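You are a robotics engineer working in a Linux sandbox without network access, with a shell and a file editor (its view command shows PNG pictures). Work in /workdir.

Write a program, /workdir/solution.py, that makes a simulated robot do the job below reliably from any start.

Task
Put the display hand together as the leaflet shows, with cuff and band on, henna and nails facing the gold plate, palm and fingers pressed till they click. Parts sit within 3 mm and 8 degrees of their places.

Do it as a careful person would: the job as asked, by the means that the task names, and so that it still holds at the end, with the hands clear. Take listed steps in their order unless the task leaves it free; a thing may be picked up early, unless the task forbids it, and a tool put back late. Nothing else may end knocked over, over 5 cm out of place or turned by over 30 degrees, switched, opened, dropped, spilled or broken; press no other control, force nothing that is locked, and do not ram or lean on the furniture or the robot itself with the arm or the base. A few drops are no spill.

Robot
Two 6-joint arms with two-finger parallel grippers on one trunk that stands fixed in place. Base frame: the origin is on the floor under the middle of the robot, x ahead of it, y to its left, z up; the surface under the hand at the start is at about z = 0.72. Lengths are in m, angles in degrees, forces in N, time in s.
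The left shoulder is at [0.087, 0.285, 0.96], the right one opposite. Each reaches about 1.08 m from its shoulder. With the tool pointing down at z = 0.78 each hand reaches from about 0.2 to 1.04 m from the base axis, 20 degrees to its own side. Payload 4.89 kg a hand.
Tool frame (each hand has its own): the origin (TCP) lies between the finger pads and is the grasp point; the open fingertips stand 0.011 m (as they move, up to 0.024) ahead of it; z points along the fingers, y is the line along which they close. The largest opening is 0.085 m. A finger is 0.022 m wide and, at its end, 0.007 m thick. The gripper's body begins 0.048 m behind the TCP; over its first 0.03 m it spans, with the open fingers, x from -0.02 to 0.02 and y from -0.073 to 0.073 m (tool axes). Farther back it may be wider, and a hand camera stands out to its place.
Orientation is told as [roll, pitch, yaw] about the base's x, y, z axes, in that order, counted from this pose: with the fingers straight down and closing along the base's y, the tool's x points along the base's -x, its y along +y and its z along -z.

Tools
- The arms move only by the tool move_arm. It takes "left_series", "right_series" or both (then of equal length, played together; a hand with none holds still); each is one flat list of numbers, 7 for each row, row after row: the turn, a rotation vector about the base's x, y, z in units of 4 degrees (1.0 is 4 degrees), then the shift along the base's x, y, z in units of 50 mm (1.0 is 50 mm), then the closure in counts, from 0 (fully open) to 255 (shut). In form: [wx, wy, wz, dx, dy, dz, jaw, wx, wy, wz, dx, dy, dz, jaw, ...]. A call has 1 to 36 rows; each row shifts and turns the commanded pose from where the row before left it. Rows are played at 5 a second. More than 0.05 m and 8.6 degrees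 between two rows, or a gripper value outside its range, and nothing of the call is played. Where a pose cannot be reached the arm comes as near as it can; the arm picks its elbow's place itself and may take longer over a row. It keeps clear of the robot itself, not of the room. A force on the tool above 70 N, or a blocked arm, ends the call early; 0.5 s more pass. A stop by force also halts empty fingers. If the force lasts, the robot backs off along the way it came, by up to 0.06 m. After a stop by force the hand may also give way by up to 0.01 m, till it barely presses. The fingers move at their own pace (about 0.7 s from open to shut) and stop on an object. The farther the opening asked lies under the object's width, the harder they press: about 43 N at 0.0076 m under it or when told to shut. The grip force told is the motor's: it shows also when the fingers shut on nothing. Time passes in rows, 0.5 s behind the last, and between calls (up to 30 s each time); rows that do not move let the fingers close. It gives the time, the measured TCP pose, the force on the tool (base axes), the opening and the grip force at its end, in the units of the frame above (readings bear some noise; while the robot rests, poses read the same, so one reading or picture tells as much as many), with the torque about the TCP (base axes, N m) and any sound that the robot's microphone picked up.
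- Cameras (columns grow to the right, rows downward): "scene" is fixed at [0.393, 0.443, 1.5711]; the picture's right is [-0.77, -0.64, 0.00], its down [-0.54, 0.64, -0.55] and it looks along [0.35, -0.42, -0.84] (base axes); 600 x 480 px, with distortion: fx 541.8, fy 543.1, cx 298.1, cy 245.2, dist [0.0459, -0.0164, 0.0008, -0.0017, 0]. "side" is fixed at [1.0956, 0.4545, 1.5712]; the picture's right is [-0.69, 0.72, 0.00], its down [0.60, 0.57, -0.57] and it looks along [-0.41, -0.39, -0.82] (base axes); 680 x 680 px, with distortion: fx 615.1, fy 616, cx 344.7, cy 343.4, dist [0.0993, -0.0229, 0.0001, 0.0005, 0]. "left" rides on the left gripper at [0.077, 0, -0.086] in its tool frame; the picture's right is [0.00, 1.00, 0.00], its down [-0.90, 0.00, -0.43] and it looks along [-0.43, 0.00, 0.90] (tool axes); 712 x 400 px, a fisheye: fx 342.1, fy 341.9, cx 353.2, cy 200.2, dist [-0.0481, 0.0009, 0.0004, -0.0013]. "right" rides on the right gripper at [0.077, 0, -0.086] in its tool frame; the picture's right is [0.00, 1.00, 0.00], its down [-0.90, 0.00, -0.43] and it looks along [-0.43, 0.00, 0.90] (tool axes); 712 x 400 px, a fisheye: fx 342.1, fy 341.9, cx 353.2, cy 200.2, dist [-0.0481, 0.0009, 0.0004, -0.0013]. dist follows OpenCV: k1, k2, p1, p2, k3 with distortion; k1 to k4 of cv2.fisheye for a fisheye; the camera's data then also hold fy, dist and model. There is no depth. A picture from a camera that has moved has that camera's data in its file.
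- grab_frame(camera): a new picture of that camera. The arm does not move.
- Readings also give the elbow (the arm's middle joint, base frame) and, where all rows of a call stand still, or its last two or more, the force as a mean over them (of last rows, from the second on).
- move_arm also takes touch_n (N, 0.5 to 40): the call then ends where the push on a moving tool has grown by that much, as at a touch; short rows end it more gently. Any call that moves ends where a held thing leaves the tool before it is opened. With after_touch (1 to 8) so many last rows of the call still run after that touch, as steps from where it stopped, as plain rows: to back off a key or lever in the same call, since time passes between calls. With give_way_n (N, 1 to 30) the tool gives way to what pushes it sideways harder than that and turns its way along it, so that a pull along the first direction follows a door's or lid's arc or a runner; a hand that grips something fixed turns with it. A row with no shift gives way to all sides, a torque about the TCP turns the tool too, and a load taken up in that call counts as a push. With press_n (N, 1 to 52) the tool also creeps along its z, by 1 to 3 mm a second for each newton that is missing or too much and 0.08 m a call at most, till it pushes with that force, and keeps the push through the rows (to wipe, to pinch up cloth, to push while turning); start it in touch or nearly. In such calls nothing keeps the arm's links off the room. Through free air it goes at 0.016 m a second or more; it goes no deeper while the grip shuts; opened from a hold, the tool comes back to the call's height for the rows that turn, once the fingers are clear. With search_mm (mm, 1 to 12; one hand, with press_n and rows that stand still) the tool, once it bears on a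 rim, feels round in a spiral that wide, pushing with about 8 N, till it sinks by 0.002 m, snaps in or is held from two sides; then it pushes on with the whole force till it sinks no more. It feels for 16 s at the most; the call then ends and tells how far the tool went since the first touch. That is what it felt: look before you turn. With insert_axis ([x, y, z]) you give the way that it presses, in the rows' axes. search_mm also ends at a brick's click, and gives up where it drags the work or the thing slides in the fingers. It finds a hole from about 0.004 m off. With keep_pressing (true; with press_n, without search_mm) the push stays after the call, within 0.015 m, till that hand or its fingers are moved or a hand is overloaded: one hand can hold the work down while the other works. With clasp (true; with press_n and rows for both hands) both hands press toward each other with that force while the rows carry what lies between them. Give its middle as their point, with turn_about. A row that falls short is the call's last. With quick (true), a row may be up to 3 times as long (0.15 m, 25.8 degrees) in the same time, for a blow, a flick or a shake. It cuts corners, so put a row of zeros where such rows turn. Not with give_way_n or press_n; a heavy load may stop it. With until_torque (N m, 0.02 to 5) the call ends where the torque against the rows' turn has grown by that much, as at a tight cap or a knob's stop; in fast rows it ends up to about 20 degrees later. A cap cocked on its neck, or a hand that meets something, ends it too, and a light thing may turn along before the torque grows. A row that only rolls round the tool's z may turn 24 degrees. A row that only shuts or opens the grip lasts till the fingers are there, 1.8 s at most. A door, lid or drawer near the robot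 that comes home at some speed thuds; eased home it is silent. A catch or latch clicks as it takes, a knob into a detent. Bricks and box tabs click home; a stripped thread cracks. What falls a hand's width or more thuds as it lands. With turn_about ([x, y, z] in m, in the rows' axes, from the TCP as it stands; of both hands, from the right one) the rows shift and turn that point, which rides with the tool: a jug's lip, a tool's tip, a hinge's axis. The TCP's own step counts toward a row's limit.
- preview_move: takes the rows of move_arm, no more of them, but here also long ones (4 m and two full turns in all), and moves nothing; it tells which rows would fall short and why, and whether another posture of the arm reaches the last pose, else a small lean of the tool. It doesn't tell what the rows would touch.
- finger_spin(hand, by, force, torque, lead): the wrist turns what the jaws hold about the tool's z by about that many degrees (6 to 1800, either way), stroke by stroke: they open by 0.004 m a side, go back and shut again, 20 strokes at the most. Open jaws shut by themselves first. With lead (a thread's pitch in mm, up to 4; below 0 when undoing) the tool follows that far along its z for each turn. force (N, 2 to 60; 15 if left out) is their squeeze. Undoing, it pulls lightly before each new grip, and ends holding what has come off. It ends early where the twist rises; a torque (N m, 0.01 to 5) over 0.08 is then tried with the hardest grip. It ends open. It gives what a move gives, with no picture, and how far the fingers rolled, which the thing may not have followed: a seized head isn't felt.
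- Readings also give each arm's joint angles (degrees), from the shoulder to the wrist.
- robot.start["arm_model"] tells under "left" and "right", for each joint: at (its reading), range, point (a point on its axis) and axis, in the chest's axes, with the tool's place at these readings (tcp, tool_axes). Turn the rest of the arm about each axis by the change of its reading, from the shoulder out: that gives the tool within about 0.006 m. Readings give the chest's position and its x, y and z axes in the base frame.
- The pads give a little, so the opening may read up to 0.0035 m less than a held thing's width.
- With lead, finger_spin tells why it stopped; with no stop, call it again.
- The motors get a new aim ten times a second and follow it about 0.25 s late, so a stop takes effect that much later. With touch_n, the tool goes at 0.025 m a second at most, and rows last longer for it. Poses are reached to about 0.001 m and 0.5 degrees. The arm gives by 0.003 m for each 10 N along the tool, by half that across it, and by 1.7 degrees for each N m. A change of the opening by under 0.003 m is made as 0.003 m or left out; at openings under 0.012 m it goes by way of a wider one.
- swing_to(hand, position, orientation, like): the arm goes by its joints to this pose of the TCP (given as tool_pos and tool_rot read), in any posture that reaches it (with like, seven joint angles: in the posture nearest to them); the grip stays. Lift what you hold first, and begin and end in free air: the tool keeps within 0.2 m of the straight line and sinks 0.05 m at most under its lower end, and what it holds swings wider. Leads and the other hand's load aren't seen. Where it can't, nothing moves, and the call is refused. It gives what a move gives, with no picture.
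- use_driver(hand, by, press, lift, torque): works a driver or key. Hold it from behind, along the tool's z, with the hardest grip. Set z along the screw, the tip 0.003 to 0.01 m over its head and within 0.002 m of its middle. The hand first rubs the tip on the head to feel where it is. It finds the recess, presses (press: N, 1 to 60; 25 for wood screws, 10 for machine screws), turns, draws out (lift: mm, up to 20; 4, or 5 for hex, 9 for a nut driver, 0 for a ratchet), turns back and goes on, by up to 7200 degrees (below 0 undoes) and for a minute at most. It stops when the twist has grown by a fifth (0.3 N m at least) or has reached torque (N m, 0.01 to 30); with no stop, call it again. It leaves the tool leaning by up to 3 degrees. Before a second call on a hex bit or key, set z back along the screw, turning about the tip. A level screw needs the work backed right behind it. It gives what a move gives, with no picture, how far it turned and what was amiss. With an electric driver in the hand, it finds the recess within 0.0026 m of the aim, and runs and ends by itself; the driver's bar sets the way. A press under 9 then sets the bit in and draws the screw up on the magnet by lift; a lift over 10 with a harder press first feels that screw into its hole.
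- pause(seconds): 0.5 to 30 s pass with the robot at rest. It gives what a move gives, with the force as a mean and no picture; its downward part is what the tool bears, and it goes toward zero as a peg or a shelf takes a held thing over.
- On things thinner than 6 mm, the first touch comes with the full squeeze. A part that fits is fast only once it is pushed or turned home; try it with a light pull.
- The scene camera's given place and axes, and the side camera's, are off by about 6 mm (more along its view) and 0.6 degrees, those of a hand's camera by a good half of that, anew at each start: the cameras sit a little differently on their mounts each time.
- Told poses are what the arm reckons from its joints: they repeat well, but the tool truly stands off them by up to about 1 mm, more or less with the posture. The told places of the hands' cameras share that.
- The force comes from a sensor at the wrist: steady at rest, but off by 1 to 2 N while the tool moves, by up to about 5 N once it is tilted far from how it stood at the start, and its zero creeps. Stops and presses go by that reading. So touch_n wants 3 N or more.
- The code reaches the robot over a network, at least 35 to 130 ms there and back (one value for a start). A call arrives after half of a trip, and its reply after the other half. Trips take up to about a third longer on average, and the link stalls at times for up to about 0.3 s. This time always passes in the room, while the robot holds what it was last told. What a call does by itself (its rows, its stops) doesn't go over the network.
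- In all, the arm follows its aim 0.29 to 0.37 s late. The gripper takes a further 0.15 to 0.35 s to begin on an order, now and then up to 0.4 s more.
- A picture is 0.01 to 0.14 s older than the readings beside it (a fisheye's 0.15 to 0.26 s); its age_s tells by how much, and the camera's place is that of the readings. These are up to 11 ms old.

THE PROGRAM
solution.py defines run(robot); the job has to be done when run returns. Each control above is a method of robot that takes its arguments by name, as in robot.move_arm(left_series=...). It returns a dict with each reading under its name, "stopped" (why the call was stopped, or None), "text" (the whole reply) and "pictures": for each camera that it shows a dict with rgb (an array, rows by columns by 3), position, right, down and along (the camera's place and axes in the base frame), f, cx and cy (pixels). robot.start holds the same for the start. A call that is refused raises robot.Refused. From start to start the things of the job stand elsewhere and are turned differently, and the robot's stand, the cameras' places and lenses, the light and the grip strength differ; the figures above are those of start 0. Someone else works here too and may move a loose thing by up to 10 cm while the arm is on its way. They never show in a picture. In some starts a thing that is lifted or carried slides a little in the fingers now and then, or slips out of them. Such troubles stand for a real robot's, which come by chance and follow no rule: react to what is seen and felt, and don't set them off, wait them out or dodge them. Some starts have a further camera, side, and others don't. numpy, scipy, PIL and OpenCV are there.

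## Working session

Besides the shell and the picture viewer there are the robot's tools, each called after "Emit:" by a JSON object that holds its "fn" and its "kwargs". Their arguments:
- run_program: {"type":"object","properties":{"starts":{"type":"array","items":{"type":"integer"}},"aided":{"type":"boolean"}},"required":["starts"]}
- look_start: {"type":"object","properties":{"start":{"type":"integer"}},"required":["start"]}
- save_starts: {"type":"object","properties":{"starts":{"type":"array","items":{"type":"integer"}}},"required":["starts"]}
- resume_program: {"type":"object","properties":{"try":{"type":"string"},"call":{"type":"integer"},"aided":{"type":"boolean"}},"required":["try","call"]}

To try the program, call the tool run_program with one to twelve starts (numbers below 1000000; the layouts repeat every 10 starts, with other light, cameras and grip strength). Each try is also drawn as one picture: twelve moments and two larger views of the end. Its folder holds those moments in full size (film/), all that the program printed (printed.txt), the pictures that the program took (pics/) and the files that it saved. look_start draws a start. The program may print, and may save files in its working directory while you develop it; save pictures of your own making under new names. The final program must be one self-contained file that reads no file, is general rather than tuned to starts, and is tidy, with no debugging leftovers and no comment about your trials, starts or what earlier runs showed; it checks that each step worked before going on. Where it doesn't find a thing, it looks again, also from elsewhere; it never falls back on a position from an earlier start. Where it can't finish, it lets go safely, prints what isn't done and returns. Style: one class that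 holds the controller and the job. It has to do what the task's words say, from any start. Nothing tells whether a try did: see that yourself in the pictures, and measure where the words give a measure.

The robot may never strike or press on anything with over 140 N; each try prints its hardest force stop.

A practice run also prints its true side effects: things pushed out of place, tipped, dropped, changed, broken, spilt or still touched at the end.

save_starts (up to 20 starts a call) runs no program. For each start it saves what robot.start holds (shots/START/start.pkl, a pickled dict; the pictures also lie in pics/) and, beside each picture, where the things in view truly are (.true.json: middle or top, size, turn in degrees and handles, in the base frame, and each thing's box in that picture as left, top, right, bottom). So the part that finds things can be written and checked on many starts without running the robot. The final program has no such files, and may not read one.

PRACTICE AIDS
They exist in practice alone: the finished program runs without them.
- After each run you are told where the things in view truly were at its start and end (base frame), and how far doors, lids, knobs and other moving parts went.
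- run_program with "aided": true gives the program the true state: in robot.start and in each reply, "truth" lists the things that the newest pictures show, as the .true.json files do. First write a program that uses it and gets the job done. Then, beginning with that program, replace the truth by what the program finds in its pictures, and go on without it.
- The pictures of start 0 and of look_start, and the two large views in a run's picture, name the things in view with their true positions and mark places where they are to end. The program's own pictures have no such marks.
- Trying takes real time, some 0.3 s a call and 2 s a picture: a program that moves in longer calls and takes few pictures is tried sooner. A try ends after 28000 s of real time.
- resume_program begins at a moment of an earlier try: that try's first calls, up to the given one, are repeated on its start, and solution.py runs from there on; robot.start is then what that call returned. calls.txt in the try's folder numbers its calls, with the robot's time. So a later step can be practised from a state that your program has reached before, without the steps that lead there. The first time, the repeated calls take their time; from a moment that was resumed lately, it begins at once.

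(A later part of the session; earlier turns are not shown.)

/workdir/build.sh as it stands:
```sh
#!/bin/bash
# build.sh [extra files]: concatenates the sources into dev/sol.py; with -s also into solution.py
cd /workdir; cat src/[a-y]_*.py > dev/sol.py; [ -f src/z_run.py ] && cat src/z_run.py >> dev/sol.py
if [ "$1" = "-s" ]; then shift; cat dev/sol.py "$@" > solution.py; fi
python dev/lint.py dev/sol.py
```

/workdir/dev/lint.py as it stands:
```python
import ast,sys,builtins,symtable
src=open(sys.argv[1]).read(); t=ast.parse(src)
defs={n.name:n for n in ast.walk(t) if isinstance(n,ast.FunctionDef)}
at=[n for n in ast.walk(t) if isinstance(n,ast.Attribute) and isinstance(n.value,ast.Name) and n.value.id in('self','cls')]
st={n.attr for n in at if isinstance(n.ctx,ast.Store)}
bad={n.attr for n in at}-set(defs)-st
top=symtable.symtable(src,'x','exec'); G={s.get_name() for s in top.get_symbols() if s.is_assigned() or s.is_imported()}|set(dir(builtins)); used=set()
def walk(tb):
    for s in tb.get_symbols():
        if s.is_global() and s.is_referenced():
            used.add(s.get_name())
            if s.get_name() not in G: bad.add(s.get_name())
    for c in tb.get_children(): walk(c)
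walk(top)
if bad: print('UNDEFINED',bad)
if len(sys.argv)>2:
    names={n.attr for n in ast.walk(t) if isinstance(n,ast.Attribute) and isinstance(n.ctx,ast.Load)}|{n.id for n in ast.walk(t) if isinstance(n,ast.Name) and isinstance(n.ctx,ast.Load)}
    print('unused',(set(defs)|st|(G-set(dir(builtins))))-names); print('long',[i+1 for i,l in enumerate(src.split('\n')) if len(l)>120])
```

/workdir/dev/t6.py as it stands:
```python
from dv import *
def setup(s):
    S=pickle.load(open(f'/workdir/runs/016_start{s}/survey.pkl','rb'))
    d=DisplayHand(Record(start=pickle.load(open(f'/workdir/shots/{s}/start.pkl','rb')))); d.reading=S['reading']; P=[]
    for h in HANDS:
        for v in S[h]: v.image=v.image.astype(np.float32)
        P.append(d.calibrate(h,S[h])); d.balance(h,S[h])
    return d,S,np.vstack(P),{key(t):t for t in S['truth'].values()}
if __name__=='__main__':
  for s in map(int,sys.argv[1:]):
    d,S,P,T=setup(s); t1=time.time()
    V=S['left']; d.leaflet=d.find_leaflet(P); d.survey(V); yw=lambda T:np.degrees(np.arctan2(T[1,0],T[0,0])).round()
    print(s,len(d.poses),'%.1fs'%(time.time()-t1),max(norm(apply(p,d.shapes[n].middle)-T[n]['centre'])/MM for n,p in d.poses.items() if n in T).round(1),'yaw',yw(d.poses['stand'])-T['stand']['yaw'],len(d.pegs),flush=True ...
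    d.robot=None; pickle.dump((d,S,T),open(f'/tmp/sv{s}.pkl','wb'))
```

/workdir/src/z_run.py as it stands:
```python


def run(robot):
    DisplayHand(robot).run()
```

```bash
cd /workdir && cat src/i_handle.py; cat dev/dbg.py dev/sims.sh dev/t6.sh dev/res.sh dev/sm.py
```

```text
    # ---- Picking up, setting down, handing over ----

    def place(self, name):
        if name not in self.placed():
            raise RuntimeError(f"the {name} is not to be seen")
        return self.placed()[name]

    def middle(self, name):
        return apply(self.place(name), self.shapes[name].middle)

    def upright(self, name):
        return self.place(name)[2, 2] > 0.9

    def confirm(self, name, views):
        """Measures a part anew. The last view must show it about where it was."""
        shape, screens = self.shapes[name], self.screens([name])
        pose, _ = self.fit(shape, self.poses[name], views, (4, 4, 0.5, 1.5, 1.5, 5), screens=screens)
        _, share = self.fit(shape, pose, views[-1:], (1,) * 6, (3,), screens)
        self.log("confirm", name, pose, share)
        if share < 0.35:
            raise RuntimeError(f"the {name} is not where it was")
        if name in FINGERS:
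            rolled, agreement = self.face_nail(name, pose, views)
            pose = rolled if agreement > 0.5 and shape.round else pose
        self.poses[name] = self.rested(name, pose)

    def pinch(self, contact, across, up, lean, depth, width):
        """The tool's pose to close across a contact point, with the pads' lowest corner this deep under it."""
        cos, sin = np.cos(np.radians(lean)), abs(np.sin(np.radians(lean)))
        aside = max(0.011 - depth / (cos + sin), 0) * min(abs(lean) / 35, 1)
        back = (depth - (0.011 - aside) * sin) / cos
        return (frame(contact, -up, np.cross(up, across)) @ turn(lean * Y)
                @ shift((np.sign(lean) * aside, 0, back - self.tip(width))))

    @staticmethod
    def fitting_grasp(name):
        """How the right hand holds the palm or a finger to fit it: the tool's pose in the part's frame."""
        if name == "palm":
            return frame((0.024, 0, 0.071), -Z, X)
        if name == "thumb":
            return frame((-0.01, 0, 0.054), -Z, -X)
        return frame((FINGERS[name].length - 3) * MM * Z, -Z, X)

    def grasps(self, name, for_fitting):
        """Ways to take a part where it is, each with a cost."""
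        pose = self.place(name)
        if for_fitting and name in (*FINGERS, "palm"):
            width = WIDTHS.get(name, WIDTHS["shaft"])
            yield Record(pose=pose @ self.fitting_grasp(name), width=width, opening=width + 0.018, cost=0, direct=True)
        elif self.upright(name):
            height, depth = HOLDS.get(name, (45, 10))
            width = WIDTHS.get(name, WIDTHS["shaft"])
            flat = name in ("palm", "thumb")
            leans = [0] if for_fitting else [0, 10, -10, 20, -20, 30, -30, 38, -38, 46, -46]
            for yaw, lean in product(range(90, 450, 180 if flat else 15), leans):
                across = pose[:3, :3] @ heading(yaw)
                grasp = self.pinch(apply(pose, height * MM * Z), across, pose[:3, 2], lean, depth * MM, width)
                yield Record(pose=grasp, width=width, opening=width + 0.016, cost=abs(lean) / 10, direct=for_fitting)
        elif name == "palm":
            up = pose[:3, 1] * np.sign(pose[2, 1])
            for side, lean in product((1, -1), (0, 10, -10)):
                contact = apply(pose, (-0.021, 0, 0.039)) + 0.008 * up
                grasp = self.pinch(contact, side * pose[:3, 2], up, lean, 0.004, 0.078)
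                yield Record(pose=grasp, width=0.078, opening=WIDE, cost=abs(lean) / 5, direct=True)
        else:
            axis = pose[:3, 2]
            across = unit(np.cross(Z, axis))
            places = [8, 3, 13] + [place for place in (30, 40, 50) if name != "thumb"]
            for place, side, lean, spare in product(places, (1, -1), (0, 15, 30, -10), (0.014, 0.007)):
                width = WIDTHS["collar" if place < 16 else "shaft"]
                grasp = self.pinch(apply(pose, place * MM * Z), side * across, np.cross(axis, across), -side * lean,
                                   width / 2 - 0.002, width)
                cost = abs(place - 8) / 6 + abs(lean) / 15 + (spare < 0.01) + 0.5 * (grasp[:3, 0] @ axis > 0)
                yield Record(pose=grasp, width=width, opening=width + spare, cost=cost, direct=place < 16)

    def room_above(self, hand, pose, grasp, balls):
        """The least gap on the way straight down to a pose and while the jaws close there."""
        gap = self.room(hand, pose, grasp.width, balls)
        for rise in (0, 0.015, 0.04, 0.1):
            if gap > 0:
                gap = min(gap, self.room(hand, shift(rise * Z) @ pose, grasp.opening, balls))
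        return gap

    def free_grasps(self, hand, name, for_fitting=False):
        """The grasps that the hand can make: first the roomy ones by their cost, then the tight ones."""
        balls, ranked, tight = self.things([name, "post"] if name == "band" else [name]), [], []
        for grasp in self.grasps(name, for_fitting):
            posture = self.posture(hand, grasp.pose)
            if posture:
                grasp.cost += (posture.wrist[2] / 150) ** 2 + 0.4 * self.tries * self.chance.random()
                ranked.append(grasp)
        for grasp in sorted(ranked, key=lambda grasp: grasp.cost):
            grasp.gap = self.room_above(hand, grasp.pose, grasp, balls)
            if grasp.gap > 3 * MM:
                yield grasp
            elif grasp.gap > 0:
                tight.append(grasp)
        yield from sorted(tight, key=lambda grasp: -grasp.gap)

    def take_hold(self, hand, name, pose, width):
        """Closes the jaws on a part that is at this pose."""
        self.grip(hand, 0)
        self.log("hold", name, self.width(hand), self.force(hand))
        if abs(self.width(hand) - width) > 0.004:
            raise RuntimeError(f"the {hand} hand has no proper hold of the {name}")
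        self.held[hand] = Record(name=name, pose=inv(self.tool(hand)) @ pose, width=self.width(hand))

    def let_go(self, hand, spare=0.014):
        load, self.held[hand] = self.held[hand], None
        pose = self.tool(hand) @ load.pose
        self.grip(hand, load.width + spare)
        return pose

    def pick(self, hand, name, grasp):
        """Comes down over a part, measuring it twice on the way, grips it and lifts it."""
        self.park(self.other(hand))
        self.grip(hand, grasp.opening)
        expected, goal, views = self.poses[name], grasp.pose, []
        for rise in (0.1, 0.04):
            self.travel(hand, shift(rise * Z) @ goal)
            views.append(self.look(hand))
            self.confirm(name, views)
            pose = self.poses[name]
            if self.shapes[name].round and not (self.upright(name) and grasp.direct):
                pose = frame(pose[:3, 3], pose[:3, 2], expected[:3, 0])
            goal = pose @ inv(expected) @ grasp.pose
        self.settle(hand, shift(0.035 * Z) @ goal)
        self.glide(hand, goal, 0.004, touch_n=7)
        if self.miss(hand, goal) > 0.003:
            raise RuntimeError(f"something is in the way over the {name}")
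        self.take_hold(hand, name, self.poses[name], grasp.width)
        self.note_holder(name)
        del self.poses[name]
        self.nudge(hand, 0.03 * Z, 0.005)

    def levelled(self, name, pose):
        """The resting pose, over the origin, that comes nearest to how a part is turned now."""
        if name in FINGERS and name != "thumb" and abs(pose[2, 2]) < 0.7:
            up = unit(pose[2, :3] * [1, 1, 0]) - 0.035 * Z
        else:
            up = max((rest[2, :3] for rest, _ in self.rests(name)), key=lambda up: up @ pose[2, :3])
        level = np.eye(4)
        level[:3, :3] = Rotation.align_vectors([Z], [pose[:3, :3] @ up])[0].as_matrix() @ pose[:3, :3]
        level = level @ shift(-self.shapes[name].middle)
        return shift(-apply(level, self.shapes[name].skin)[:, 2].min() * Z) @ level

    def free_places(self, name, pose):
        """Clear resting poses for a part in reach of both arms; the bench is kept for the stand."""
        level = self.levelled(name, pose)
        radius = norm(apply(level, self.shapes[name].skin)[:, :2], axis=1).max()
        spots = np.pad(self.grid((0.3, -0.05), (0.8, 0.34), 0.02).reshape(-1, 2), ((0, 0), (0, 1)))
        gaps = cKDTree(self.things([name])[:, :2]).query(spots[:, :2])[0] - radius
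        costs = from_bench = norm(spots[:, :2] - BENCH, axis=1)
        clear = (gaps > 0.025) & (self.stretch("right", spots) < 0.83)
        if name != "stand":
            clear &= from_bench > radius + 0.14
            costs = norm(spots[:, :2] - SHELF, axis=1) - 5 * np.minimum(gaps, 0.06)
        spots = spots[clear][np.argsort(costs[clear])]
        facing = 180 - np.degrees(np.arctan2(level[1, 0], level[0, 0]))
        for yaw, spot in product((0, 45, -45, 90, -90, 135, -135, 180), spots[:20:5]):
            yield shift(spot + self.level(spot) * Z) @ turn((facing + yaw) * Z) @ level

    def set_down(self, hand, goal):
        name = self.held[hand].name
        goal = goal @ inv(self.held[hand].pose)
        self.travel(hand, shift(0.05 * Z) @ goal, 0.04)
        self.glide(hand, shift(-0.01 * Z) @ goal, 0.002, touch_n=5)
        self.log("set_down", name, (self.tool(hand) - goal)[:3, 3] / MM)
        self.poses[name] = self.rested(name, self.let_go(hand))
        self.nudge(hand, 0.08 * Z)

    def carry_near(self, name):
        """The left hand brings a part to where the right one can work on it."""
        grasps = self.left_grasps(name, 30)
        pose, balls = self.poses[name], self.things([name])
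        for goal, grasp in product(self.free_places(name, pose), grasps):
            if self.room_above("left", goal @ inv(pose) @ grasp.pose, grasp, balls) > 3 * MM:
                self.pick("left", name, grasp)
                return self.set_down("left", goal)
        raise RuntimeError(f"no way to bring the {name} near")

    def put_away(self, hand):
        """Sets down what a hand holds at any clear place."""
        load, balls = self.held[hand], self.things()
        grasp = Record(width=load.width, opening=load.width + 0.014)
        self.park(self.other(hand))
        for goal in self.free_places(load.name, frame((0, 0, 0), -Z, -X) @ load.pose):
            if self.room_above(hand, goal @ inv(load.pose), grasp, balls) > 3 * MM:
                return self.set_down(hand, goal)
        raise RuntimeError(f"no place to set the {load.name} down")

    def meeting_places(self, name):
        """Poses in the air where the right hand can take what the left one holds, the easiest first."""
        load, grasp, balls = self.held["left"], self.fitting_grasp(name), self.things()
        ranked = []
        for x, y, height, azimuth, dip, roll in product((0.56, 0.63), (0.03, 0.1), (0.15, 0.2), range(-180, -29, 30),
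                                                        (-15, -35, -55), range(0, 360, 30)):
            pose = frame((x, y, self.table + height), heading(azimuth, dip), Z) @ turn(roll * Z)
            postures = [self.posture("left", pose @ inv(load.pose)), self.posture("right", pose @ grasp)]
            if all(postures):
                strain = sum(norm((posture.wrist - (0, 90, 0)) / (60, 50, 130)) ** 4 for posture in postures)
                ranked.append((strain + 4 * height, pose))
        for _, pose in sorted(ranked, key=lambda each: each[0])[:300]:
            giving, taking = pose @ inv(load.pose), pose @ grasp
            left = np.vstack([balls, self.arm_balls("left", giving, load.width)])
            if (all(self.room("left", giving @ shift(-back * Z), WIDE, balls, load, 0.04) > 0.02
                    and self.room("right", taking @ shift(-back * Z), WIDE, balls, None, 0.04) > 0.02
                    for back in (0, 0.07)) and self.room("right", taking @ shift(-0.03 * Z), 0.04, left) > 0.005):
                yield pose

    def hand_over(self, name):
        """The right hand takes the palm or a finger from the left one, the way it is to be fitted."""
        shape, load, grasp = self.shapes[name], self.held["left"], self.fitting_grasp(name)
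        width = WIDTHS.get(name, WIDTHS["shaft"])
        self.grip("right", width + 0.03)
        for _ in range(3):
            for pose in islice(self.meeting_places(name), 0, 40, 8):
                if self.reach("left", pose @ inv(load.pose), 0.04) and self.reach("right", pose @ grasp @ shift(-0.06 * Z), 0.04):
                    break
            else:
                break
            views = [self.look(hand) for hand in HANDS]
            pose = self.refit("left", views)
            if name in FINGERS:
                pose, agreement = self.face_nail(name, pose, views)
                self.log("nail", name, agreement, turn_between(self.tool("left") @ load.pose, pose) @ pose[:3, 2])
            load.pose = inv(self.tool("left")) @ pose
            if not self.reach("right", pose @ grasp @ shift(-0.042 * Z), 0.04):
                self.park("right")
                continue
            views[1] = self.look("right")
            pose, _ = self.fit(shape, pose, views[1:], (1, 1, 1, 0.3, 0.3, 0.3), (5, 3))
            if name in FINGERS:
                pose, agreement = self.face_nail(name, pose, views[1:])
                self.log("nail", name, agreement, turn_between(self.tool("left") @ load.pose, pose) @ pose[:3, 2])
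            self.grip("right", width + 0.016)
            self.glide("right", pose @ grasp, 0.005, touch_n=8)
            if self.miss("right", pose @ grasp) > 0.004:
                raise RuntimeError(f"the right hand met the {name} on its way")
            self.settle("right", pose @ grasp)
            self.take_hold("right", name, pose, width)
            self.let_go("left")
            return self.glide("left", self.tool("left") @ shift(-0.07 * Z))
        raise RuntimeError(f"no place to hand the {name} over")

    def refit(self, hand, views):
        """Measures the part in a hand, which may have slid or swung in the jaws."""
        load, tool = self.held[hand], self.tool(hand)
        swings, slack = (7, -7, 16, -16), (5,) * 6
        if load.name == "band":
            # The pads hide most of the band, but they also keep it level and midway between them.
            swings, slack, load.pose[1, 3] = (), (2, FIXED, 2, FIXED, FIXED, FIXED), 0
        guesses = [tool @ load.pose @ shift(slide * Z) for slide in (0, 0.007, -0.007)]
        guesses += [tool @ turn(swing * Y, 0.016 * Z) @ load.pose for swing in swings]
        fits = [self.fit(self.shapes[load.name], guess, views, slack, (12, 8, 5, 3), self.screens()) for guess in guesses]
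        pose, share = fits[np.argmax([share + 0.03 * (number == 0) for number, (_, share) in enumerate(fits)])]
        self.log("refit", load.name, pose, np.array([each[1] for each in fits]), (pose - tool @ load.pose)[:3, 3] / MM)
        if share < 0.3:
            raise RuntimeError(f"the {load.name} is not to be made out in the {hand} hand")
        return pose

    def take(self, name):
        """Gets a part into the right hand, the way it is to be fitted."""
        for _ in range(4):
            grasp = next(self.free_grasps("right", name, True), None) if self.upright(name) else None
            if grasp:
                return self.pick("right", name, grasp)
            grasp = self.left_grasps(name, 1)[0]
            if grasp.direct:
                self.pick("left", name, grasp)
                return self.hand_over(name)
            self.carry_near(name)
        raise RuntimeError(f"no way to take the {name}")

    # ---- Getting at a part that lies too far away or too close to something ----

    def left_grasps(self, name, count):
        """Some grasps for the left hand; till there is one, the part is drawn nearer and into the open."""
        for _ in range(8):
            grasps = list(islice(self.free_grasps("left", name), count))
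            if grasps:
                return grasps
            self.park("right")
            stroke = next(self.strokes(name), None)
            if stroke:
                self.drag(*stroke)
            else:
                self.pull_board()
            self.survey()
        raise RuntimeError(f"the {name} stays out of reach")

    def strokes(self, name):
        """Ways to drag a part under the fingertips, the best first: the tool's pose as it touches, and the shift."""
        skin, balls = apply(self.place(name), self.shapes[name].skin), self.things([name])
        low = cKDTree(balls[(balls[:, 2] > self.level(skin).max()) & (balls[:, 2] < skin[:, 2].max() + 0.01), :2])
        top = skin[skin[:, 2] > skin[:, 2].max() - 1.5 * MM]
        cover = cKDTree(top).query_ball_point(top, 0.008, return_length=True)
        top = top[cover > 0.6 * cover.max()]
        presses = []
        for contact in top[::len(top) // 150 + 1]:
            across = heading(self.bearing("left", contact) + 90)
            poses = (self.pinch(contact, across, Z, -lean, 0, 0) for lean in (0, 35, 43, 50))
            presses += islice(((contact, pose) for pose in poses if self.posture("left", shift(0.03 * Z) @ pose)), 1)

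        def unease(way):
            gap = low.query((skin + way)[::4, :2])[0].min()
            return max(self.stretch("left", skin.mean(0) + way) - 0.85, 0) + 0.5 * max(0.04 - gap, 0), gap

        before, tightest = unease(np.zeros(3))
        ranked = []
        for azimuth in range(0, 360, 10):
            for length in np.arange(0.005, 0.125, 0.005):
                after, gap = unease(length * heading(azimuth))
                if gap < min(tightest - MM, 0.005):
                    break
                for contact, pose in presses:
                    off_centre = norm((contact - skin.mean(0) - 0.012 * heading(azimuth))[:2])
                    gain = before - after - length * (0.05 + 300 * off_centre * length)
                    ranked.append((gain, pose, length * heading(azimuth)))
        for gain, pose, way in sorted(ranked, key=lambda each: -each[0])[:2000]:
            stops = (shift(share * way + rise * Z) @ pose for share, rise in product((0, 0.5, 1), (0, 0.03)))
            if gain > MM and all(self.room("left", stop, 0, balls) > 2 * MM for stop in stops):
                yield pose, way

    def drag(self, pose, way):
        self.grip("left", 0)
        self.travel("left", shift(0.03 * Z) @ pose)
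        self.glide("left", shift(-0.005 * Z) @ pose, 0.002, touch_n=4)
        self.log("drag", (self.tool("left") - pose)[:3, 3] / MM, way / MM, self.force("left"))
        self.nudge("left", -0.004 * Z)
        self.nudge("left", way, 0.005)
        self.log("dragged", (self.tool("left") - pose)[:3, 3] / MM, self.force("left"))
        self.nudge("left", 0.035 * Z)

    def pull_board(self):
        """Draws the board a little nearer by the band's post, without taking it out of its place."""
        leeway = 0.042 - norm((self.board.pose - self.board.home)[:3, 3])
        grasp = next(self.free_grasps("left", "post"), None)
        if leeway < 0.005 or not grasp:
            raise RuntimeError("the board can't be drawn nearer")
        self.grip("left", grasp.opening)
        self.travel("left", shift(0.04 * Z) @ grasp.pose)
        self.glide("left", grasp.pose, 0.004, touch_n=7)
        self.take_hold("left", "post", self.poses["post"], grasp.width)
        self.nudge("left", -leeway * heading(self.bearing("left", grasp.pose[:3, 3]) - 8), 0.003)
        self.log("pulled", leeway, (self.tool("left") - grasp.pose)[:3, 3] / MM, self.force("left"))
        self.let_go("left")
        self.nudge("left", 0.05 * Z)





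import pickle, traceback, time as _t
np.set_printoptions(precision=2, suppress=True, linewidth=200)
def _key(t): return t['name'].split()[1] if t['name'].startswith('wooden') else t['name'].split()[-1]
class Spy:
    def __init__(s, robot): s.r = robot; s.start = robot.start; s.Refused = robot.Refused; s.truth = {}; s.n = 0; s.add(robot.start); s.start = robot.start if robot.start.get('pictures') else {**robot.start, 'pictures': {h: robot.grab_frame(camera=h)['pictures'][h] for h in HANDS}}
    def add(s, r): s.truth.update({_key(t): t for t in r.get('truth', [])}); return r
    def __getattr__(s, k):
        def f(**a): s.n += 1; return s.add(getattr(s.r, k)(**a))
        return f
class Dbg(DisplayHand):
    nfit = 0; last = None
    def log(s, *items):
        o = []
        for it in items:
            if isinstance(it, np.ndarray) and it.shape == (4, 4):
                t = s.robot.truth.get(items[1]); m = apply(it, s.shapes[items[1]].middle)
                o.append(f"err{((m - t['centre']) / MM).round(1)} yaw {np.degrees(np.arctan2(it[1, 0], it[0, 0])):.1f}/{t['yaw']:.0f} tilt {np.degrees(np.arccos(min(1,it[2, 2]))):.1f}/{t.get('tilt')}" if t else f"at{(m / MM).round(1)}")
            else: o.append(f"{it:.4g}" if isinstance(it, (float, np.floating)) else str(it)[:90])
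        with open('log.txt', 'a') as f: print(f"{s.robot.n} f{s.nfit}", *o, file=f)
    def fit(s, shape, guess, views, *a, **k):
        r = super().fit(shape, guess, views, *a, **k)
        if not any(f.name == 'candidates' for f in traceback.extract_stack(limit=3)):
            name = [n for n, v in s.shapes.items() if v is shape][0]; key = (name, [id(v) for v in views], s.robot.n)
            if key != Dbg.last:
                s.nfit += 1; Dbg.last = key
                for v in views:
                    if getattr(v, 'file', None) is None or name == 'pads':
                        v.file = f'view{s.nfit}_{id(v) % 100000}.png'; cv2.imwrite(v.file, v.image.clip(0, 255).round().astype(np.uint8))
                pickle.dump((name, guess, [Record(**{**vars(v), 'image': None}) for v in views], a[:2], {}, r, s.robot.truth, s.poses), open(f'fit{s.nfit}.pkl', 'wb'))
        return r
    def save(s):
        pickle.dump({k: v for k, v in vars(s).items() if k not in ('robot', 'shapes', 'reading')}, open(f'state{s.robot.n}.pkl', 'wb')); s.log('STATE')
    def load(s, f): vars(s).update(pickle.load(open(f, 'rb'))); s.robot.n = int(f.split('state')[-1][:-4])
    def attempt(s, step, *rec):
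        if rec: s.reading = s.robot.pause(seconds=0.5); s.save(); s.log('STEP', getattr(step, 'args', None) or step.__name__, s.reading['time'], round(_t.time() - T0))
        return super().attempt(step, *rec)
    def go(s, names):
        for n in names:
            if not s.attempt(partial(s.mount, n), s.free_hands, s.withdraw, s.survey): break
T0 = _t.time()
def run(robot): Dbg(Spy(robot)).run()
#!/bin/bash
cd /workdir; ./build.sh; cd dev; echo "$@" | tr ' ' '\n' | OMP_NUM_THREADS=1 OPENBLAS_NUM_THREADS=1 xargs -P2 -n2 python sim.py 2>&1 | sort -n
#!/bin/bash
cd /workdir; ./build.sh; cd dev; seq 0 9 | OMP_NUM_THREADS=1 OPENBLAS_NUM_THREADS=1 xargs -P2 -n5 python t6.py 2>&1 | sort -n
#!/bin/bash
# res.sh RUN CALL "python statements": builds solution.py for resume_program
cd /workdir; cp runs/$1/state$2.pkl /workdir/w/state$2.pkl
printf 'def run(robot):\n    d=Dbg(Spy(robot)); d.load("/workdir/w/state%s.pkl")\n    %s\n' $2 "$3" > /tmp/x.py
./build.sh -s dev/dbg.py /tmp/x.py
"""Short digest of the logs of a run."""
import sys,glob,re
for d in sorted(glob.glob(f'/workdir/runs/{sys.argv[1]}*')):
    out=[]; lo={}
    for l in open(d+'/log.txt'):
        w=re.sub(r'[\[\]]',' ',l).split(); k=w[2]
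        if k=='STEP': out.append(f"\n  {w[0]} {w[3].strip(chr(39)+'(),')}@{float(w[4]):.0f}:" if len(sys.argv)>2 else f"|{w[0]} {w[3].strip(chr(39)+'(),')[:4]}")
        elif k=='TROUBLE': out.append(f"<{w[0]} {w[1]} {' '.join(w[3:])[:46]}>")
        elif k=='align': out.append('a')
        elif k=='lowered': out.append(f'L{float(w[4]):.0f}')
        elif k=='seated' and w[3] not in('cuff','band'): out.append(f's{float(w[-1]):.0f}')
        elif k=='set_down': out.append(f'set-{w[3][:2]}{float(w[-1]):.0f}')
        elif k in('drag','pulled'): out.append(k)
        if k in('confirm','stand'): lo[k]=min(lo.get(k,1),float(w[-1]))
        if k=='watch': lo[k]=min(lo.get(k,1),float(w[-4]))
        if k=='seated': lo[k]=min(lo.get(k,1),float(w[-8]))
    s=' '.join(out); s=re.sub(r'(<\d+ f\d+ ([^>]*)>)( <\d+ f\d+ \2>)+',r'\1*',s)
    print(d.split('/')[-1],s.replace('a a','aa').replace('a a','aa'),' '.join(f'{k}{v:.2f}' for k,v in lo.items()))
```

```bash
cd /workdir && time timeout 560 dev/t6.sh 2>&1 | cut -c1-260 | tail -40
```

```text
0 10 18.6s 1.8 yaw 0.0 8
1 10 18.3s 1.8 yaw 0.0 7
2 10 19.6s 1.6 yaw 0.0 7
3 10 18.5s 1.6 yaw 0.0 6
4 10 18.2s 1.3 yaw 0.0 7
5 10 17.0s 1.9 yaw 0.0 7
6 10 19.5s 1.9 yaw 0.0 7
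7 10 18.5s 2.5 yaw 0.0 7
8 10 18.2s 2.6 yaw 0.0 7
9 10 18.7s 2.2 yaw 0.0 7
real	1m47.585s
user	3m27.515s
sys	0m1.364s
```

```bash
cd /workdir && time timeout 570 dev/sims.sh 0 1 2 3 4 5 6 7 8 9 2>&1 | cut -c1-260 | tail -40
```

```text
0 8 13s 3117 l:index(29,1) @0.34,0.07 l:stand(0,48) @0.46,0.29 l:band(38,10) @0.58,0.03 l:cuff(10,25) @0.70,0.09 r:cuff(0,33) l:palm(9,22) l:thumb(1,8) l:index(2,50) r:middle(0,43) l:ring(4,4) @0.71,0.05 l:ring(2,40) l:little(2,40) r:band(0,34)
1 8 10s 2802 l:stand(0,43) @0.46,0.27 l:band(38,21) @0.58,0.03 l:cuff(20,11) @0.72,0.07 r:cuff(0,45) l:palm(2,22) l:thumb(2,20) l:index(2,15) r:middle(0,43) l:ring(13,5) l:little(2,15) r:band(0,38)
2 8 11s 2890 l:stand(0,44) @0.46,0.27 l:band(38,37) @0.70,0.09 l:cuff(21,16) @0.34,0.11 r:cuff(0,50) l:palm(0,15) l:thumb(1,8) l:index(11,3) r:middle(0,43) l:ring(3,22) l:little(2,14) r:band(0,44)
3 8 14s 3023 l:stand(0,43) @0.46,0.27 l:band(38,40) @0.70,0.09 l:cuff(0,9) @0.34,0.11 r:cuff(0,50) drag-palm[-104.   60.]lean35 l:palm(1,15) l:thumb(1,32) l:index(1,13) r:middle(0,43) l:ring(2,5) l:little(0,4) @0.60,0.01 l:little(2,36) r:band(0,44)
4 8 17s 3009 l:stand(0,50) @0.46,0.27 l:band(46,32) @0.56,0.05 l:cuff(10,28) @0.72,0.07 r:cuff(0,36) drag-palm[-92.  77.]lean35 l:palm(0,44) l:thumb(1,12) l:index(10,5) r:middle(0,43) l:ring(3,50) l:little(1,5) r:band(0,19)
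5 8 16s 3173 l:index(8,5) @0.34,0.15 l:stand(0,43) @0.46,0.27 l:band(38,43) @0.58,0.03 l:cuff(10,50) @0.72,0.07 r:cuff(0,48) PULL drag-palm[-120.    0.]lean50 drag-palm[-104.   60.]lean35 l:palm(1,50) l:thumb(13,3) l:index(2,50) r:middle(0,43) l:ring(3,11) l:l
6 8 16s 3317 l:index(2,13) @0.34,0.07 l:stand(0,50) @0.46,0.27 l:ring(3,49) @0.72,0.03 l:band(46,16) @0.58,0.05 l:cuff(11,28) @0.78,-0.03 r:cuff(0,10) drag-palm[-49.  -9.]lean50 drag-palm[-118.   21.]lean43 l:palm(9,24) l:thumb(10,4) l:index(2,50) r:middle(0,4
7 8 14s 3024 l:stand(10,50) @0.46,0.27 l:band(38,43) @0.70,0.07 l:cuff(9,15) @0.34,0.09 r:cuff(0,39) drag-palm[-41. 113.]lean35 l:palm(2,50) l:thumb(0,27) l:index(1,9) @0.35,0.14 l:index(2,41) r:middle(0,43) l:ring(2,26) l:little(2,25) r:band(0,50)
8 8 11s 3034 l:index(1,4) @0.37,0.09 l:stand(0,46) @0.46,0.27 l:band(38,27) @0.70,0.09 l:cuff(0,7) @0.76,0.01 r:cuff(0,40) l:palm(11,50) l:thumb(1,9) l:index(2,43) r:middle(0,43) l:ring(3,24) l:little(2,6) r:band(0,44)
9 8 17s 2964 l:stand(0,50) @0.46,0.27 l:band(38,43) @0.58,0.03 l:cuff(10,26) @0.34,0.09 r:cuff(0,39) drag-palm[-118.  -21.]lean50 drag-palm[-60. 104.]lean35 l:palm(0,50) l:thumb(2,34) l:index(1,7) r:middle(0,43) l:ring(13,5) l:little(2,50) r:band(0,39)
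real	1m25.247s
user	2m19.118s
sys	0m1.643s
```

```bash
cd /workdir && ./build.sh -s dev/dbg.py && df -h /workdir | tail -1 && du -sh runs
```

```text
/dev/vda        252G  6.9G   75G   9% /
4.2G	runs
```

Emit:
{"fn": "run_program", "kwargs": {"starts": [30,31,32,33,34,35,36,37,38,39], "aided": true}}

```text
start 30: the program ran to its end; ended at 1493 s after 958 calls; force stops 0; side effects: none; picture: runs/023_start30/film.png
truly, at the start (base frame, m): wrist stand middle [0.783, 0.119, 0.766], turned -176.0 degrees; jewelled cuff middle [0.918, 0.098, 0.735], turned -157.0 degrees; wedding band middle [1.041, 0.09, 0.741], turned 179.0 degrees; wooden palm middle [0.848, -0.078, 0.739], turned -10.0 degrees; wooden thumb middle [0.557, -0.072, 0.736], turned 34.0 degrees; wooden index finger middle [0.485, 0.195, 0.728], turned 99.0 degrees; wooden middle finger middle [0.612, 0.096, 0.768], turned 99.0 degrees; wooden ring finger middle [0.715, 0.0, 0.735], turned 73.0 degrees; wooden little finger middle [0.687, -0.045, 0.735], turned 22.0 degrees; teal pile middle [0.321, -0.088, 0.77], turned 0.0 degrees; folded baby t-shirt middle [0.323, -0.081, 0.75], turned 1.0 degrees; display hand leaflet middle [0.808, -0.237, 0.853], turned -179.0 degrees; folded baby t-shirt middle [0.321, -0.085, 0.73], turned -1.0 degrees; blue felt board middle [0.79, 0.024, 0.731], turned 179.0 degrees
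truly, at the end (base frame, m): wrist stand middle [0.459, 0.291, 0.759], turned 180.0 degrees; jewelled cuff middle [0.459, 0.292, 0.748], turned -7.0 degrees; wedding band middle [0.449, 0.29, 0.884], turned -28.0 degrees; wooden palm middle [0.472, 0.291, 0.831], turned 180.0 degrees; wooden thumb middle [0.52, 0.291, 0.845], turned -180.0 degrees; wooden index finger middle [0.49, 0.291, 0.901], turned 179.0 degrees; wooden middle finger middle [0.469, 0.291, 0.905], turned -178.0 degrees; wooden ring finger middle [0.449, 0.291, 0.902], turned 179.0 degrees; wooden little finger middle [0.428, 0.291, 0.895], turned -178.0 degrees
Trouble: the stand doesn't come onto the bench.

start 31: the program ran to its end; ended at 1538 s after 947 calls; force stops 0; side effects: none; picture: runs/023_start31/film.png
truly, at the start (base frame, m): wrist stand middle [0.8, 0.127, 0.766], turned -9.0 degrees; jewelled cuff middle [0.968, 0.113, 0.735], turned 107.0 degrees; wedding band middle [1.04, 0.09, 0.741], turned 180.0 degrees; wooden palm middle [0.813, -0.06, 0.739], turned -164.0 degrees; wooden thumb middle [0.685, -0.075, 0.736], turned -85.0 degrees; wooden index finger middle [0.494, 0.102, 0.735], turned 28.0 degrees; wooden middle finger middle [0.61, 0.09, 0.768], turned 100.0 degrees; wooden ring finger middle [0.463, -0.068, 0.735], turned 20.0 degrees; wooden little finger middle [0.53, -0.054, 0.735], turned 22.0 degrees; display hand leaflet middle [0.79, -0.232, 0.853], turned 180.0 degrees; teal pile middle [0.321, -0.088, 0.77], turned 0.0 degrees
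truly, at the end (base frame, m): wrist stand middle [0.462, 0.27, 0.759], turned 180.0 degrees; jewelled cuff middle [0.461, 0.271, 0.748], turned -105.0 degrees; wedding band middle [0.451, 0.27, 0.884], turned -24.0 degrees; wooden palm middle [0.474, 0.27, 0.831], turned -180.0 degrees; wooden thumb middle [0.522, 0.27, 0.845], turned -180.0 degrees; wooden index finger middle [0.493, 0.27, 0.901], turned 178.0 degrees; wooden middle finger middle [0.472, 0.27, 0.905], turned 179.0 degrees; wooden ring finger middle [0.451, 0.27, 0.902], turned -179.0 degrees; wooden little finger middle [0.431, 0.27, 0.895], turned 180.0 degrees
Trouble: the stand doesn't come onto the bench.

start 32: the program ran to its end; ended at 1956 s after 1180 calls; force stops 0; side effects: none; picture: runs/023_start32/film.png
truly, at the start (base frame, m): wrist stand middle [0.727, 0.155, 0.766], turned 111.0 degrees; jewelled cuff middle [1.003, 0.182, 0.733], turned 25.0 degrees; wedding band middle [1.04, 0.09, 0.741], turned 180.0 degrees; wooden palm middle [0.817, -0.083, 0.739], turned 16.0 degrees; wooden thumb middle [0.568, -0.088, 0.735], turned 131.0 degrees; wooden index finger middle [0.552, 0.157, 0.734], turned 27.0 degrees; wooden middle finger middle [0.61, 0.09, 0.768], turned 100.0 degrees; wooden ring finger middle [0.573, 0.04, 0.735], turned 125.0 degrees; wooden little finger middle [0.489, -0.061, 0.735], turned 92.0 degrees; teal pile middle [0.321, -0.088, 0.77], turned 0.0 degrees; display hand leaflet middle [0.79, -0.232, 0.853], turned 180.0 degrees; folded baby t-shirt middle [0.323, -0.081, 0.75], turned 1.0 degrees; folded baby t-shirt middle [0.321, -0.085, 0.73], turned -1.0 degrees; blue felt board middle [0.79, 0.02, 0.731], turned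 180.0 degrees
truly, at the end (base frame, m): wrist stand middle [0.46, 0.27, 0.759], turned -180.0 degrees; jewelled cuff middle [0.461, 0.272, 0.748], turned 166.0 degrees; wedding band middle [0.45, 0.271, 0.884], turned -22.0 degrees; wooden palm middle [0.473, 0.27, 0.831], turned 180.0 degrees; wooden thumb middle [0.521, 0.27, 0.845], turned -178.0 degrees; wooden index finger middle [0.491, 0.27, 0.901], turned -178.0 degrees; wooden middle finger middle [0.47, 0.27, 0.905], turned -177.0 degrees; wooden ring finger middle [0.45, 0.27, 0.902], turned -180.0 degrees; wooden little finger middle [0.429, 0.27, 0.895], turned -179.0 degrees
Trouble: the stand slipped out of the left hand.
Trouble: the stand doesn't come onto the bench.
Trouble: the index slipped out of the right hand.
Trouble: the middle slipped out of the right hand.

start 33: the simulator could not run this start; take another

start 34: the program ran to its end; ended at 1720 s after 1022 calls; force stops 0; side effects: none; picture: runs/023_start34/film.png
truly, at the start (base frame, m): wrist stand middle [0.76, 0.106, 0.766], turned -47.0 degrees; jewelled cuff middle [0.917, 0.095, 0.735], turned -110.0 degrees; wedding band middle [1.04, 0.09, 0.741], turned 180.0 degrees; wooden palm middle [0.944, 0.0, 0.739], turned 30.0 degrees; wooden thumb middle [0.728, -0.096, 0.735], turned 90.0 degrees; wooden index finger middle [0.562, 0.171, 0.733], turned 157.0 degrees; wooden middle finger middle [0.61, 0.09, 0.768], turned 100.0 degrees; wooden ring finger middle [0.792, -0.021, 0.735], turned 89.0 degrees; wooden little finger middle [0.457, 0.009, 0.735], turned -5.0 degrees; teal pile middle [0.321, -0.088, 0.77], turned 0.0 degrees; display hand leaflet middle [0.79, -0.24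, 0.853], turned -180.0 degrees; folded baby t-shirt middle [0.323, -0.081, 0.75], turned 1.0 degrees; folded baby t-shirt middle [0.321, -0.085, 0.73], turned -1.0 degrees; blue felt board middle [0.79, 0.02, 0.731], turned 180.0 degrees
truly, at the end (base frame, m): wrist stand middle [0.462, 0.271, 0.759], turned -180.0 degrees; jewelled cuff middle [0.462, 0.271, 0.748], turned 25.0 degrees; wedding band middle [0.452, 0.271, 0.884], turned -113.0 degrees; wooden palm middle [0.474, 0.271, 0.831], turned 180.0 degrees; wooden thumb middle [0.522, 0.271, 0.845], turned -179.0 degrees; wooden index finger middle [0.493, 0.271, 0.901], turned 179.0 degrees; wooden middle finger middle [0.472, 0.271, 0.905], turned -179.0 degrees; wooden ring finger middle [0.451, 0.271, 0.902], turned -179.0 degrees; wooden little finger middle [0.431, 0.271, 0.895], turned 179.0 degrees
Trouble: the stand doesn't come onto the bench.
Trouble: the band slipped out of the left hand.

start 35: the program ran to its end; ended at 1938 s after 1089 calls; force stops 0; side effects: none; picture: runs/023_start35/film.png
truly, at the start (base frame, m): wrist stand middle [0.707, 0.143, 0.766], turned -97.0 degrees; jewelled cuff middle [0.908, 0.064, 0.735], turned 7.0 degrees; wedding band middle [1.04, 0.09, 0.741], turned 180.0 degrees; wooden palm middle [1.073, -0.097, 0.739], turned -163.0 degrees; wooden thumb middle [0.457, -0.067, 0.735], turned -45.0 degrees; wooden index finger middle [0.559, 0.174, 0.732], turned 81.0 degrees; wooden middle finger middle [0.61, 0.09, 0.768], turned 100.0 degrees; wooden ring finger middle [0.634, -0.084, 0.735], turned 101.0 degrees; wooden little finger middle [0.643, -0.047, 0.735], turned 93.0 degrees; display hand leaflet middle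 [0.755, -0.242, 0.853], turned 180.0 degrees; teal pile middle [0.321, -0.088, 0.77], turned 0.0 degrees; folded baby t-shirt middle [0.323, -0.081, 0.75], turned 1.0 degrees; folded baby t-shirt middle [0.321, -0.085, 0.73], turned -1.0 degrees; blue felt board middle [0.79, 0.02, 0.731], turned 180.0 degrees
truly, at the end (base frame, m): wrist stand middle [0.459, 0.29, 0.759], turned -180.0 degrees; jewelled cuff middle [0.459, 0.291, 0.748], turned 159.0 degrees; wedding band middle [0.449, 0.291, 0.884], turned -23.0 degrees; wooden palm middle [0.472, 0.29, 0.831], turned 180.0 degrees; wooden thumb middle [0.52, 0.29, 0.845], turned -180.0 degrees; wooden index finger middle [0.49, 0.29, 0.901], turned 180.0 degrees; wooden middle finger middle [0.469, 0.29, 0.905], turned 180.0 degrees; wooden ring finger middle [0.449, 0.29, 0.902], turned 179.0 degrees; wooden little finger middle [0.428, 0.29, 0.895], turned -179.0 degrees
Trouble: the stand doesn't come onto the bench.

start 36: the program ran to its end; ended at 2014 s after 1200 calls; force stops 0; side effects: none; picture: runs/023_start36/film.png
truly, at the start (base frame, m): wrist stand middle [0.755, 0.1, 0.766], turned 15.0 degrees; jewelled cuff middle [0.931, 0.168, 0.734], turned -30.0 degrees; wedding band middle [1.04, 0.09, 0.741], turned 180.0 degrees; wooden palm middle [1.05, -0.079, 0.739], turned 2.0 degrees; wooden thumb middle [0.525, -0.014, 0.735], turned -30.0 degrees; wooden index finger middle [0.501, 0.148, 0.735], turned 163.0 degrees; wooden middle finger middle [0.61, 0.09, 0.768], turned 100.0 degrees; wooden ring finger middle [0.794, -0.072, 0.735], turned 41.0 degrees; wooden little finger middle [0.672, -0.031, 0.735], turned 61.0 degrees; display hand leaflet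 middle [0.78, -0.234, 0.853], turned 179.0 degrees
truly, at the end (base frame, m): wrist stand middle [0.46, 0.288, 0.759], turned 180.0 degrees; jewelled cuff middle [0.459, 0.288, 0.748], turned 135.0 degrees; wedding band middle [0.45, 0.289, 0.884], turned -22.0 degrees; wooden palm middle [0.473, 0.288, 0.831], turned -180.0 degrees; wooden thumb middle [0.521, 0.289, 0.845], turned 179.0 degrees; wooden index finger middle [0.491, 0.288, 0.901], turned 180.0 degrees; wooden middle finger middle [0.47, 0.288, 0.905], turned -178.0 degrees; wooden ring finger middle [0.45, 0.288, 0.902], turned -178.0 degrees; wooden little finger middle [0.429, 0.288, 0.895], turned -178.0 degrees
Trouble: the stand doesn't come onto the bench.

start 37: the program ran to its end; ended at 1658 s after 994 calls; force stops 0; side effects: none; picture: runs/023_start37/film.png
truly, at the start (base frame, m): wrist stand middle [0.911, 0.088, 0.766], turned -82.0 degrees; jewelled cuff middle [0.717, 0.183, 0.732], turned -13.0 degrees; wedding band middle [1.04, 0.09, 0.741], turned 180.0 degrees; wooden palm middle [0.91, -0.052, 0.739], turned -108.0 degrees; wooden thumb middle [0.47, -0.037, 0.735], turned -57.0 degrees; wooden index finger middle [0.536, 0.062, 0.735], turned 45.0 degrees; wooden middle finger middle [0.61, 0.09, 0.768], turned 100.0 degrees; wooden ring finger middle [0.789, -0.005, 0.735], turned 3.0 degrees; wooden little finger middle [0.729, -0.062, 0.735], turned 23.0 degrees; display hand leaflet middle [0.781, -0.242, 0.853], turned 180.0 degrees; teal pile middle [0.321, -0.088, 0.77], turned 0.0 degrees
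truly, at the end (base frame, m): wrist stand middle [0.46, 0.27, 0.759], turned 180.0 degrees; jewelled cuff middle [0.46, 0.27, 0.748], turned 121.0 degrees; wedding band middle [0.45, 0.27, 0.884], turned -22.0 degrees; wooden palm middle [0.472, 0.27, 0.831], turned 179.0 degrees; wooden thumb middle [0.521, 0.269, 0.845], turned 178.0 degrees; wooden index finger middle [0.491, 0.269, 0.901], turned 179.0 degrees; wooden middle finger middle [0.47, 0.27, 0.905], turned -177.0 degrees; wooden ring finger middle [0.45, 0.27, 0.902], turned -179.0 degrees; wooden little finger middle [0.429, 0.27, 0.895], turned -179.0 degrees
Trouble: the stand doesn't come onto the bench.

start 38: the program ran to its end; ended at 1645 s after 1010 calls; force stops 0; side effects: none; picture: runs/023_start38/film.png
truly, at the start (base frame, m): wrist stand middle [0.751, 0.154, 0.766], turned -58.0 degrees; jewelled cuff middle [0.926, 0.137, 0.735], turned 143.0 degrees; wedding band middle [1.04, 0.09, 0.741], turned 180.0 degrees; wooden palm middle [0.89, -0.003, 0.739], turned 74.0 degrees; wooden thumb middle [0.737, -0.097, 0.735], turned 79.0 degrees; wooden index finger middle [0.449, 0.154, 0.734], turned 105.0 degrees; wooden middle finger middle [0.61, 0.09, 0.768], turned 100.0 degrees; wooden ring finger middle [0.602, 0.038, 0.735], turned 71.0 degrees; wooden little finger middle [0.487, -0.093, 0.735], turned 118.0 degrees; display hand leaflet middle [0.79, -0.233, 0.853], turned -180.0 degrees; teal pile middle [0.321, -0.088, 0.77], turned 0.0 degrees; blue felt board middle [0.79, 0.02, 0.731], turned 180.0 degrees
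truly, at the end (base frame, m): wrist stand middle [0.46, 0.271, 0.759], turned -180.0 degrees; jewelled cuff middle [0.46, 0.271, 0.748], turned -50.0 degrees; wedding band middle [0.45, 0.271, 0.884], turned -23.0 degrees; wooden palm middle [0.473, 0.271, 0.831], turned -179.0 degrees; wooden thumb middle [0.521, 0.271, 0.845], turned -180.0 degrees; wooden index finger middle [0.491, 0.271, 0.901], turned 179.0 degrees; wooden middle finger middle [0.47, 0.271, 0.905], turned 180.0 degrees; wooden ring finger middle [0.45, 0.271, 0.902], turned 179.0 degrees; wooden little finger middle [0.429, 0.27, 0.895], turned -180.0 degrees
Trouble: the stand doesn't come onto the bench.

start 39: the program ran to its end; ended at 2142 s after 1244 calls; force stops 0; side effects: none; picture: runs/023_start39/film.png
truly, at the start (base frame, m): wrist stand middle [0.878, 0.073, 0.766], turned -144.0 degrees; jewelled cuff middle [0.747, 0.171, 0.734], turned 162.0 degrees; wedding band middle [1.04, 0.09, 0.741], turned 180.0 degrees; wooden palm middle [1.025, -0.083, 0.739], turned 9.0 degrees; wooden thumb middle [0.478, -0.059, 0.736], turned -94.0 degrees; wooden index finger middle [0.561, 0.129, 0.735], turned 70.0 degrees; wooden middle finger middle [0.61, 0.09, 0.768], turned 100.0 degrees; wooden ring finger middle [0.69, 0.037, 0.735], turned 109.0 degrees; wooden little finger middle [0.76, -0.024, 0.735], turned 28.0 degrees; display hand leaflet middle [0.799, -0.243, 0.853], turned -180.0 degrees; blue felt board middle [0.79, 0.02, 0.731], turned 180.0 degrees; teal pile middle [0.321, -0.088, 0.77], turned 0.0 degrees; folded baby t-shirt middle [0.323, -0.081, 0.75], turned 1.0 degrees; folded baby t-shirt middle [0.321, -0.085, 0.73],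 turned -1.0 degrees
truly, at the end (base frame, m): wrist stand middle [0.459, 0.271, 0.759], turned -180.0 degrees; jewelled cuff middle [0.459, 0.272, 0.748], turned -61.0 degrees; wedding band middle [0.449, 0.271, 0.884], turned -62.0 degrees; wooden palm middle [0.471, 0.271, 0.831], turned -180.0 degrees; wooden thumb middle [0.52, 0.272, 0.845], turned -178.0 degrees; wooden index finger middle [0.49, 0.271, 0.901], turned 179.0 degrees; wooden middle finger middle [0.469, 0.271, 0.905], turned -178.0 degrees; wooden ring finger middle [0.449, 0.271, 0.902], turned 178.0 degrees; wooden little finger middle [0.428, 0.271, 0.895], turned -180.0 degrees
Trouble: the stand slipped out of the left hand.
Trouble: the thumb slipped out of the left hand.
Trouble: the little slipped out of the right hand.
Trouble: the band slipped out of the right hand.
```

```bash
cd /workdir && python dev/sm.py 023 2>&1 | cut -c1-900
```

```text
023_start30 |1 firs |63 lay_ set-in-1 set-st-0 <122 f12 the stand doesn't come onto the bench> set-ba-0 |189 cuff set-cu0 a L2 |267 palm a L4 s0 s0 |362 thum aaaa L4 s-1 s1 |494 inde aa L4 s-6 s-0 s0 |619 midd a L4 s2 s2 |688 ring set-ri1 a L3 s-2 s-2 |805 litt a L3 s2 s2 |899 band a L1 |953 with confirm0.53 stand0.71 watch0.46 seated0.49
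023_start31 |1 firs |64 lay_ set-st1 <102 f9 the stand doesn't come onto the bench> set-ba-0 |169 cuff set-cu0 a L2 |248 palm a L2 s0 s0 |338 thum aa L10 a L3 s6 s1 s2 |490 inde a L3 s-2 s-2 |586 midd a L3 s-2 s-2 |655 ring a L3 s-5 s0 s0 |772 litt a L4 s-4 s0 s0 |888 band a L2 |942 with confirm0.60 stand0.77 watch0.51 seated0.47
023_start32 |1 firs |63 lay_ <81 f5 the stand slipped out of the left hand> set-st0 <156 f12 the stand doesn't come onto the bench> set-ba0 |223 cuff set-cu1 aa L3 |312 palm aa L10 a L2 s-1 s-1 |441 thum aaaa L4 s4 s1 s2 |589 inde <634 f98 the index slipped out of the right hand> a L4 s-3 s0 s0 |786 midd <806 f123 the middle slipped out of the right hand> a L3 s2 s2 |911 ring a L3 s-2 s-2 |1006 litt a L3 s-6 s0 s-0 |1121 band a L3 |1175 with confirm0.60 stand0.68 watch0.43 seated0.49
023_start34 |1 firs |63 lay_ set-st1 <100 f9 the stand doesn't come onto the bench> <162 f14 the band slipped out of the left hand> |207 cuff set-cu-0 a L2 |284 palm drag a L3 s-0 s-0 |419 thum a L3 s3 s2 s2 |535 inde aa L3 s-4 s0 s0 |662 midd a L3 s1 s0 |727 ring a L4 s-6 s0 s1 |842 litt aa L4 s-0 s-2 |951 band aa L2 |1017 with confirm0.61 stand0.70 watch0.48 seated0.49
023_start35 |1 firs |63 lay_ set-in-0 set-st0 <122 f12 the stand doesn't come onto the bench> set-ba0 |189 cuff set-cu0 a L4 |268 palm pulled drag drag drag a L3 s0 s0 |530 thum a L3 s6 s-0 s1 |649 inde a L5 s2 s2 |744 midd a L3 s-2 s-1 |814 ring a L4 s-2 s-2 |910 litt a L11 a L4 s1 s2 |1030 band a L2 |1084 with confirm0.60 stand0.73 watch0.53 seated0.50
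023_start36 |1 firs |64 lay_ set-in2 set-st0 <124 f12 the stand doesn't come onto the bench> set-ri1 set-ba-0 |211 cuff set-cu0 a L3 |290 palm drag drag drag drag a L13 a L3 s0 s0 |575 thum aa L3 s-4 s-0 s-0 |703 inde a L3 s-3 s0 s0 |816 midd a L3 s2 s2 |885 ring aa L3 s1 s2 |994 litt set-li-0 aa L3 s-4 s2 s2 |1145 band a L2 |1195 with confirm0.61 stand0.71 watch0.44 seated0.52
023_start37 |1 firs |63 lay_ set-st0 <102 f9 the stand doesn't come onto the bench> set-ba0 |169 cuff set-cu1 a L3 |244 palm drag a L5 s-0 s-0 |382 thum a L3 s-1 s-1 |478 inde set-in0 a L3 s-6 s-0 s-0 |613 midd a L3 s2 s2 |683 ring a L4 s-6 s0 s0 |797 litt a L4 s-5 s-6 s1 s0 |935 band a L3 |989 with confirm0.62 stand0.74 watch0.53 seated0.50
023_start38 |1 firs |64 lay_ set-in-0 set-st1 <124 f12 the stand doesn't come onto the bench> set-ba0 |191 cuff set-cu-0 a L2 |269 palm drag a L11 a L3 s1 s1 |429 thum aa L4 s1 s0 |536 inde a L3 s-4 s0 s-0 |652 midd a L3 s-0 s-2 |721 ring a L4 s-4 s-2 s-2 |838 litt a L3 s-6 s0 s0 |951 band a L2 |1005 with confirm0.58 stand0.76 watch0.44 seated0.49
023_start39 |1 firs |63 lay_ <81 f5 the stand slipped out of the left hand> set-st0 set-ba0 |172 cuff set-cu-0 a L2 |249 palm drag drag drag a L3 s0 s0 |471 thum <493 f50 the thumb slipped out of the left hand> a L4 s10 s2 s2 |645 inde a L3 s-6 s-2 s-0 |760 midd a L3 s2 s2 |830 ring a L3 s-2 s-4 |927 litt <974 f130 the little slipped out of the right hand> a L2 s-11 s-0 s-0 |1128 band <1148 f155 the band slipped out of the right hand> a L3 |1239 with confirm0.56 watch0.45 seated0.46 stand0.69
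```

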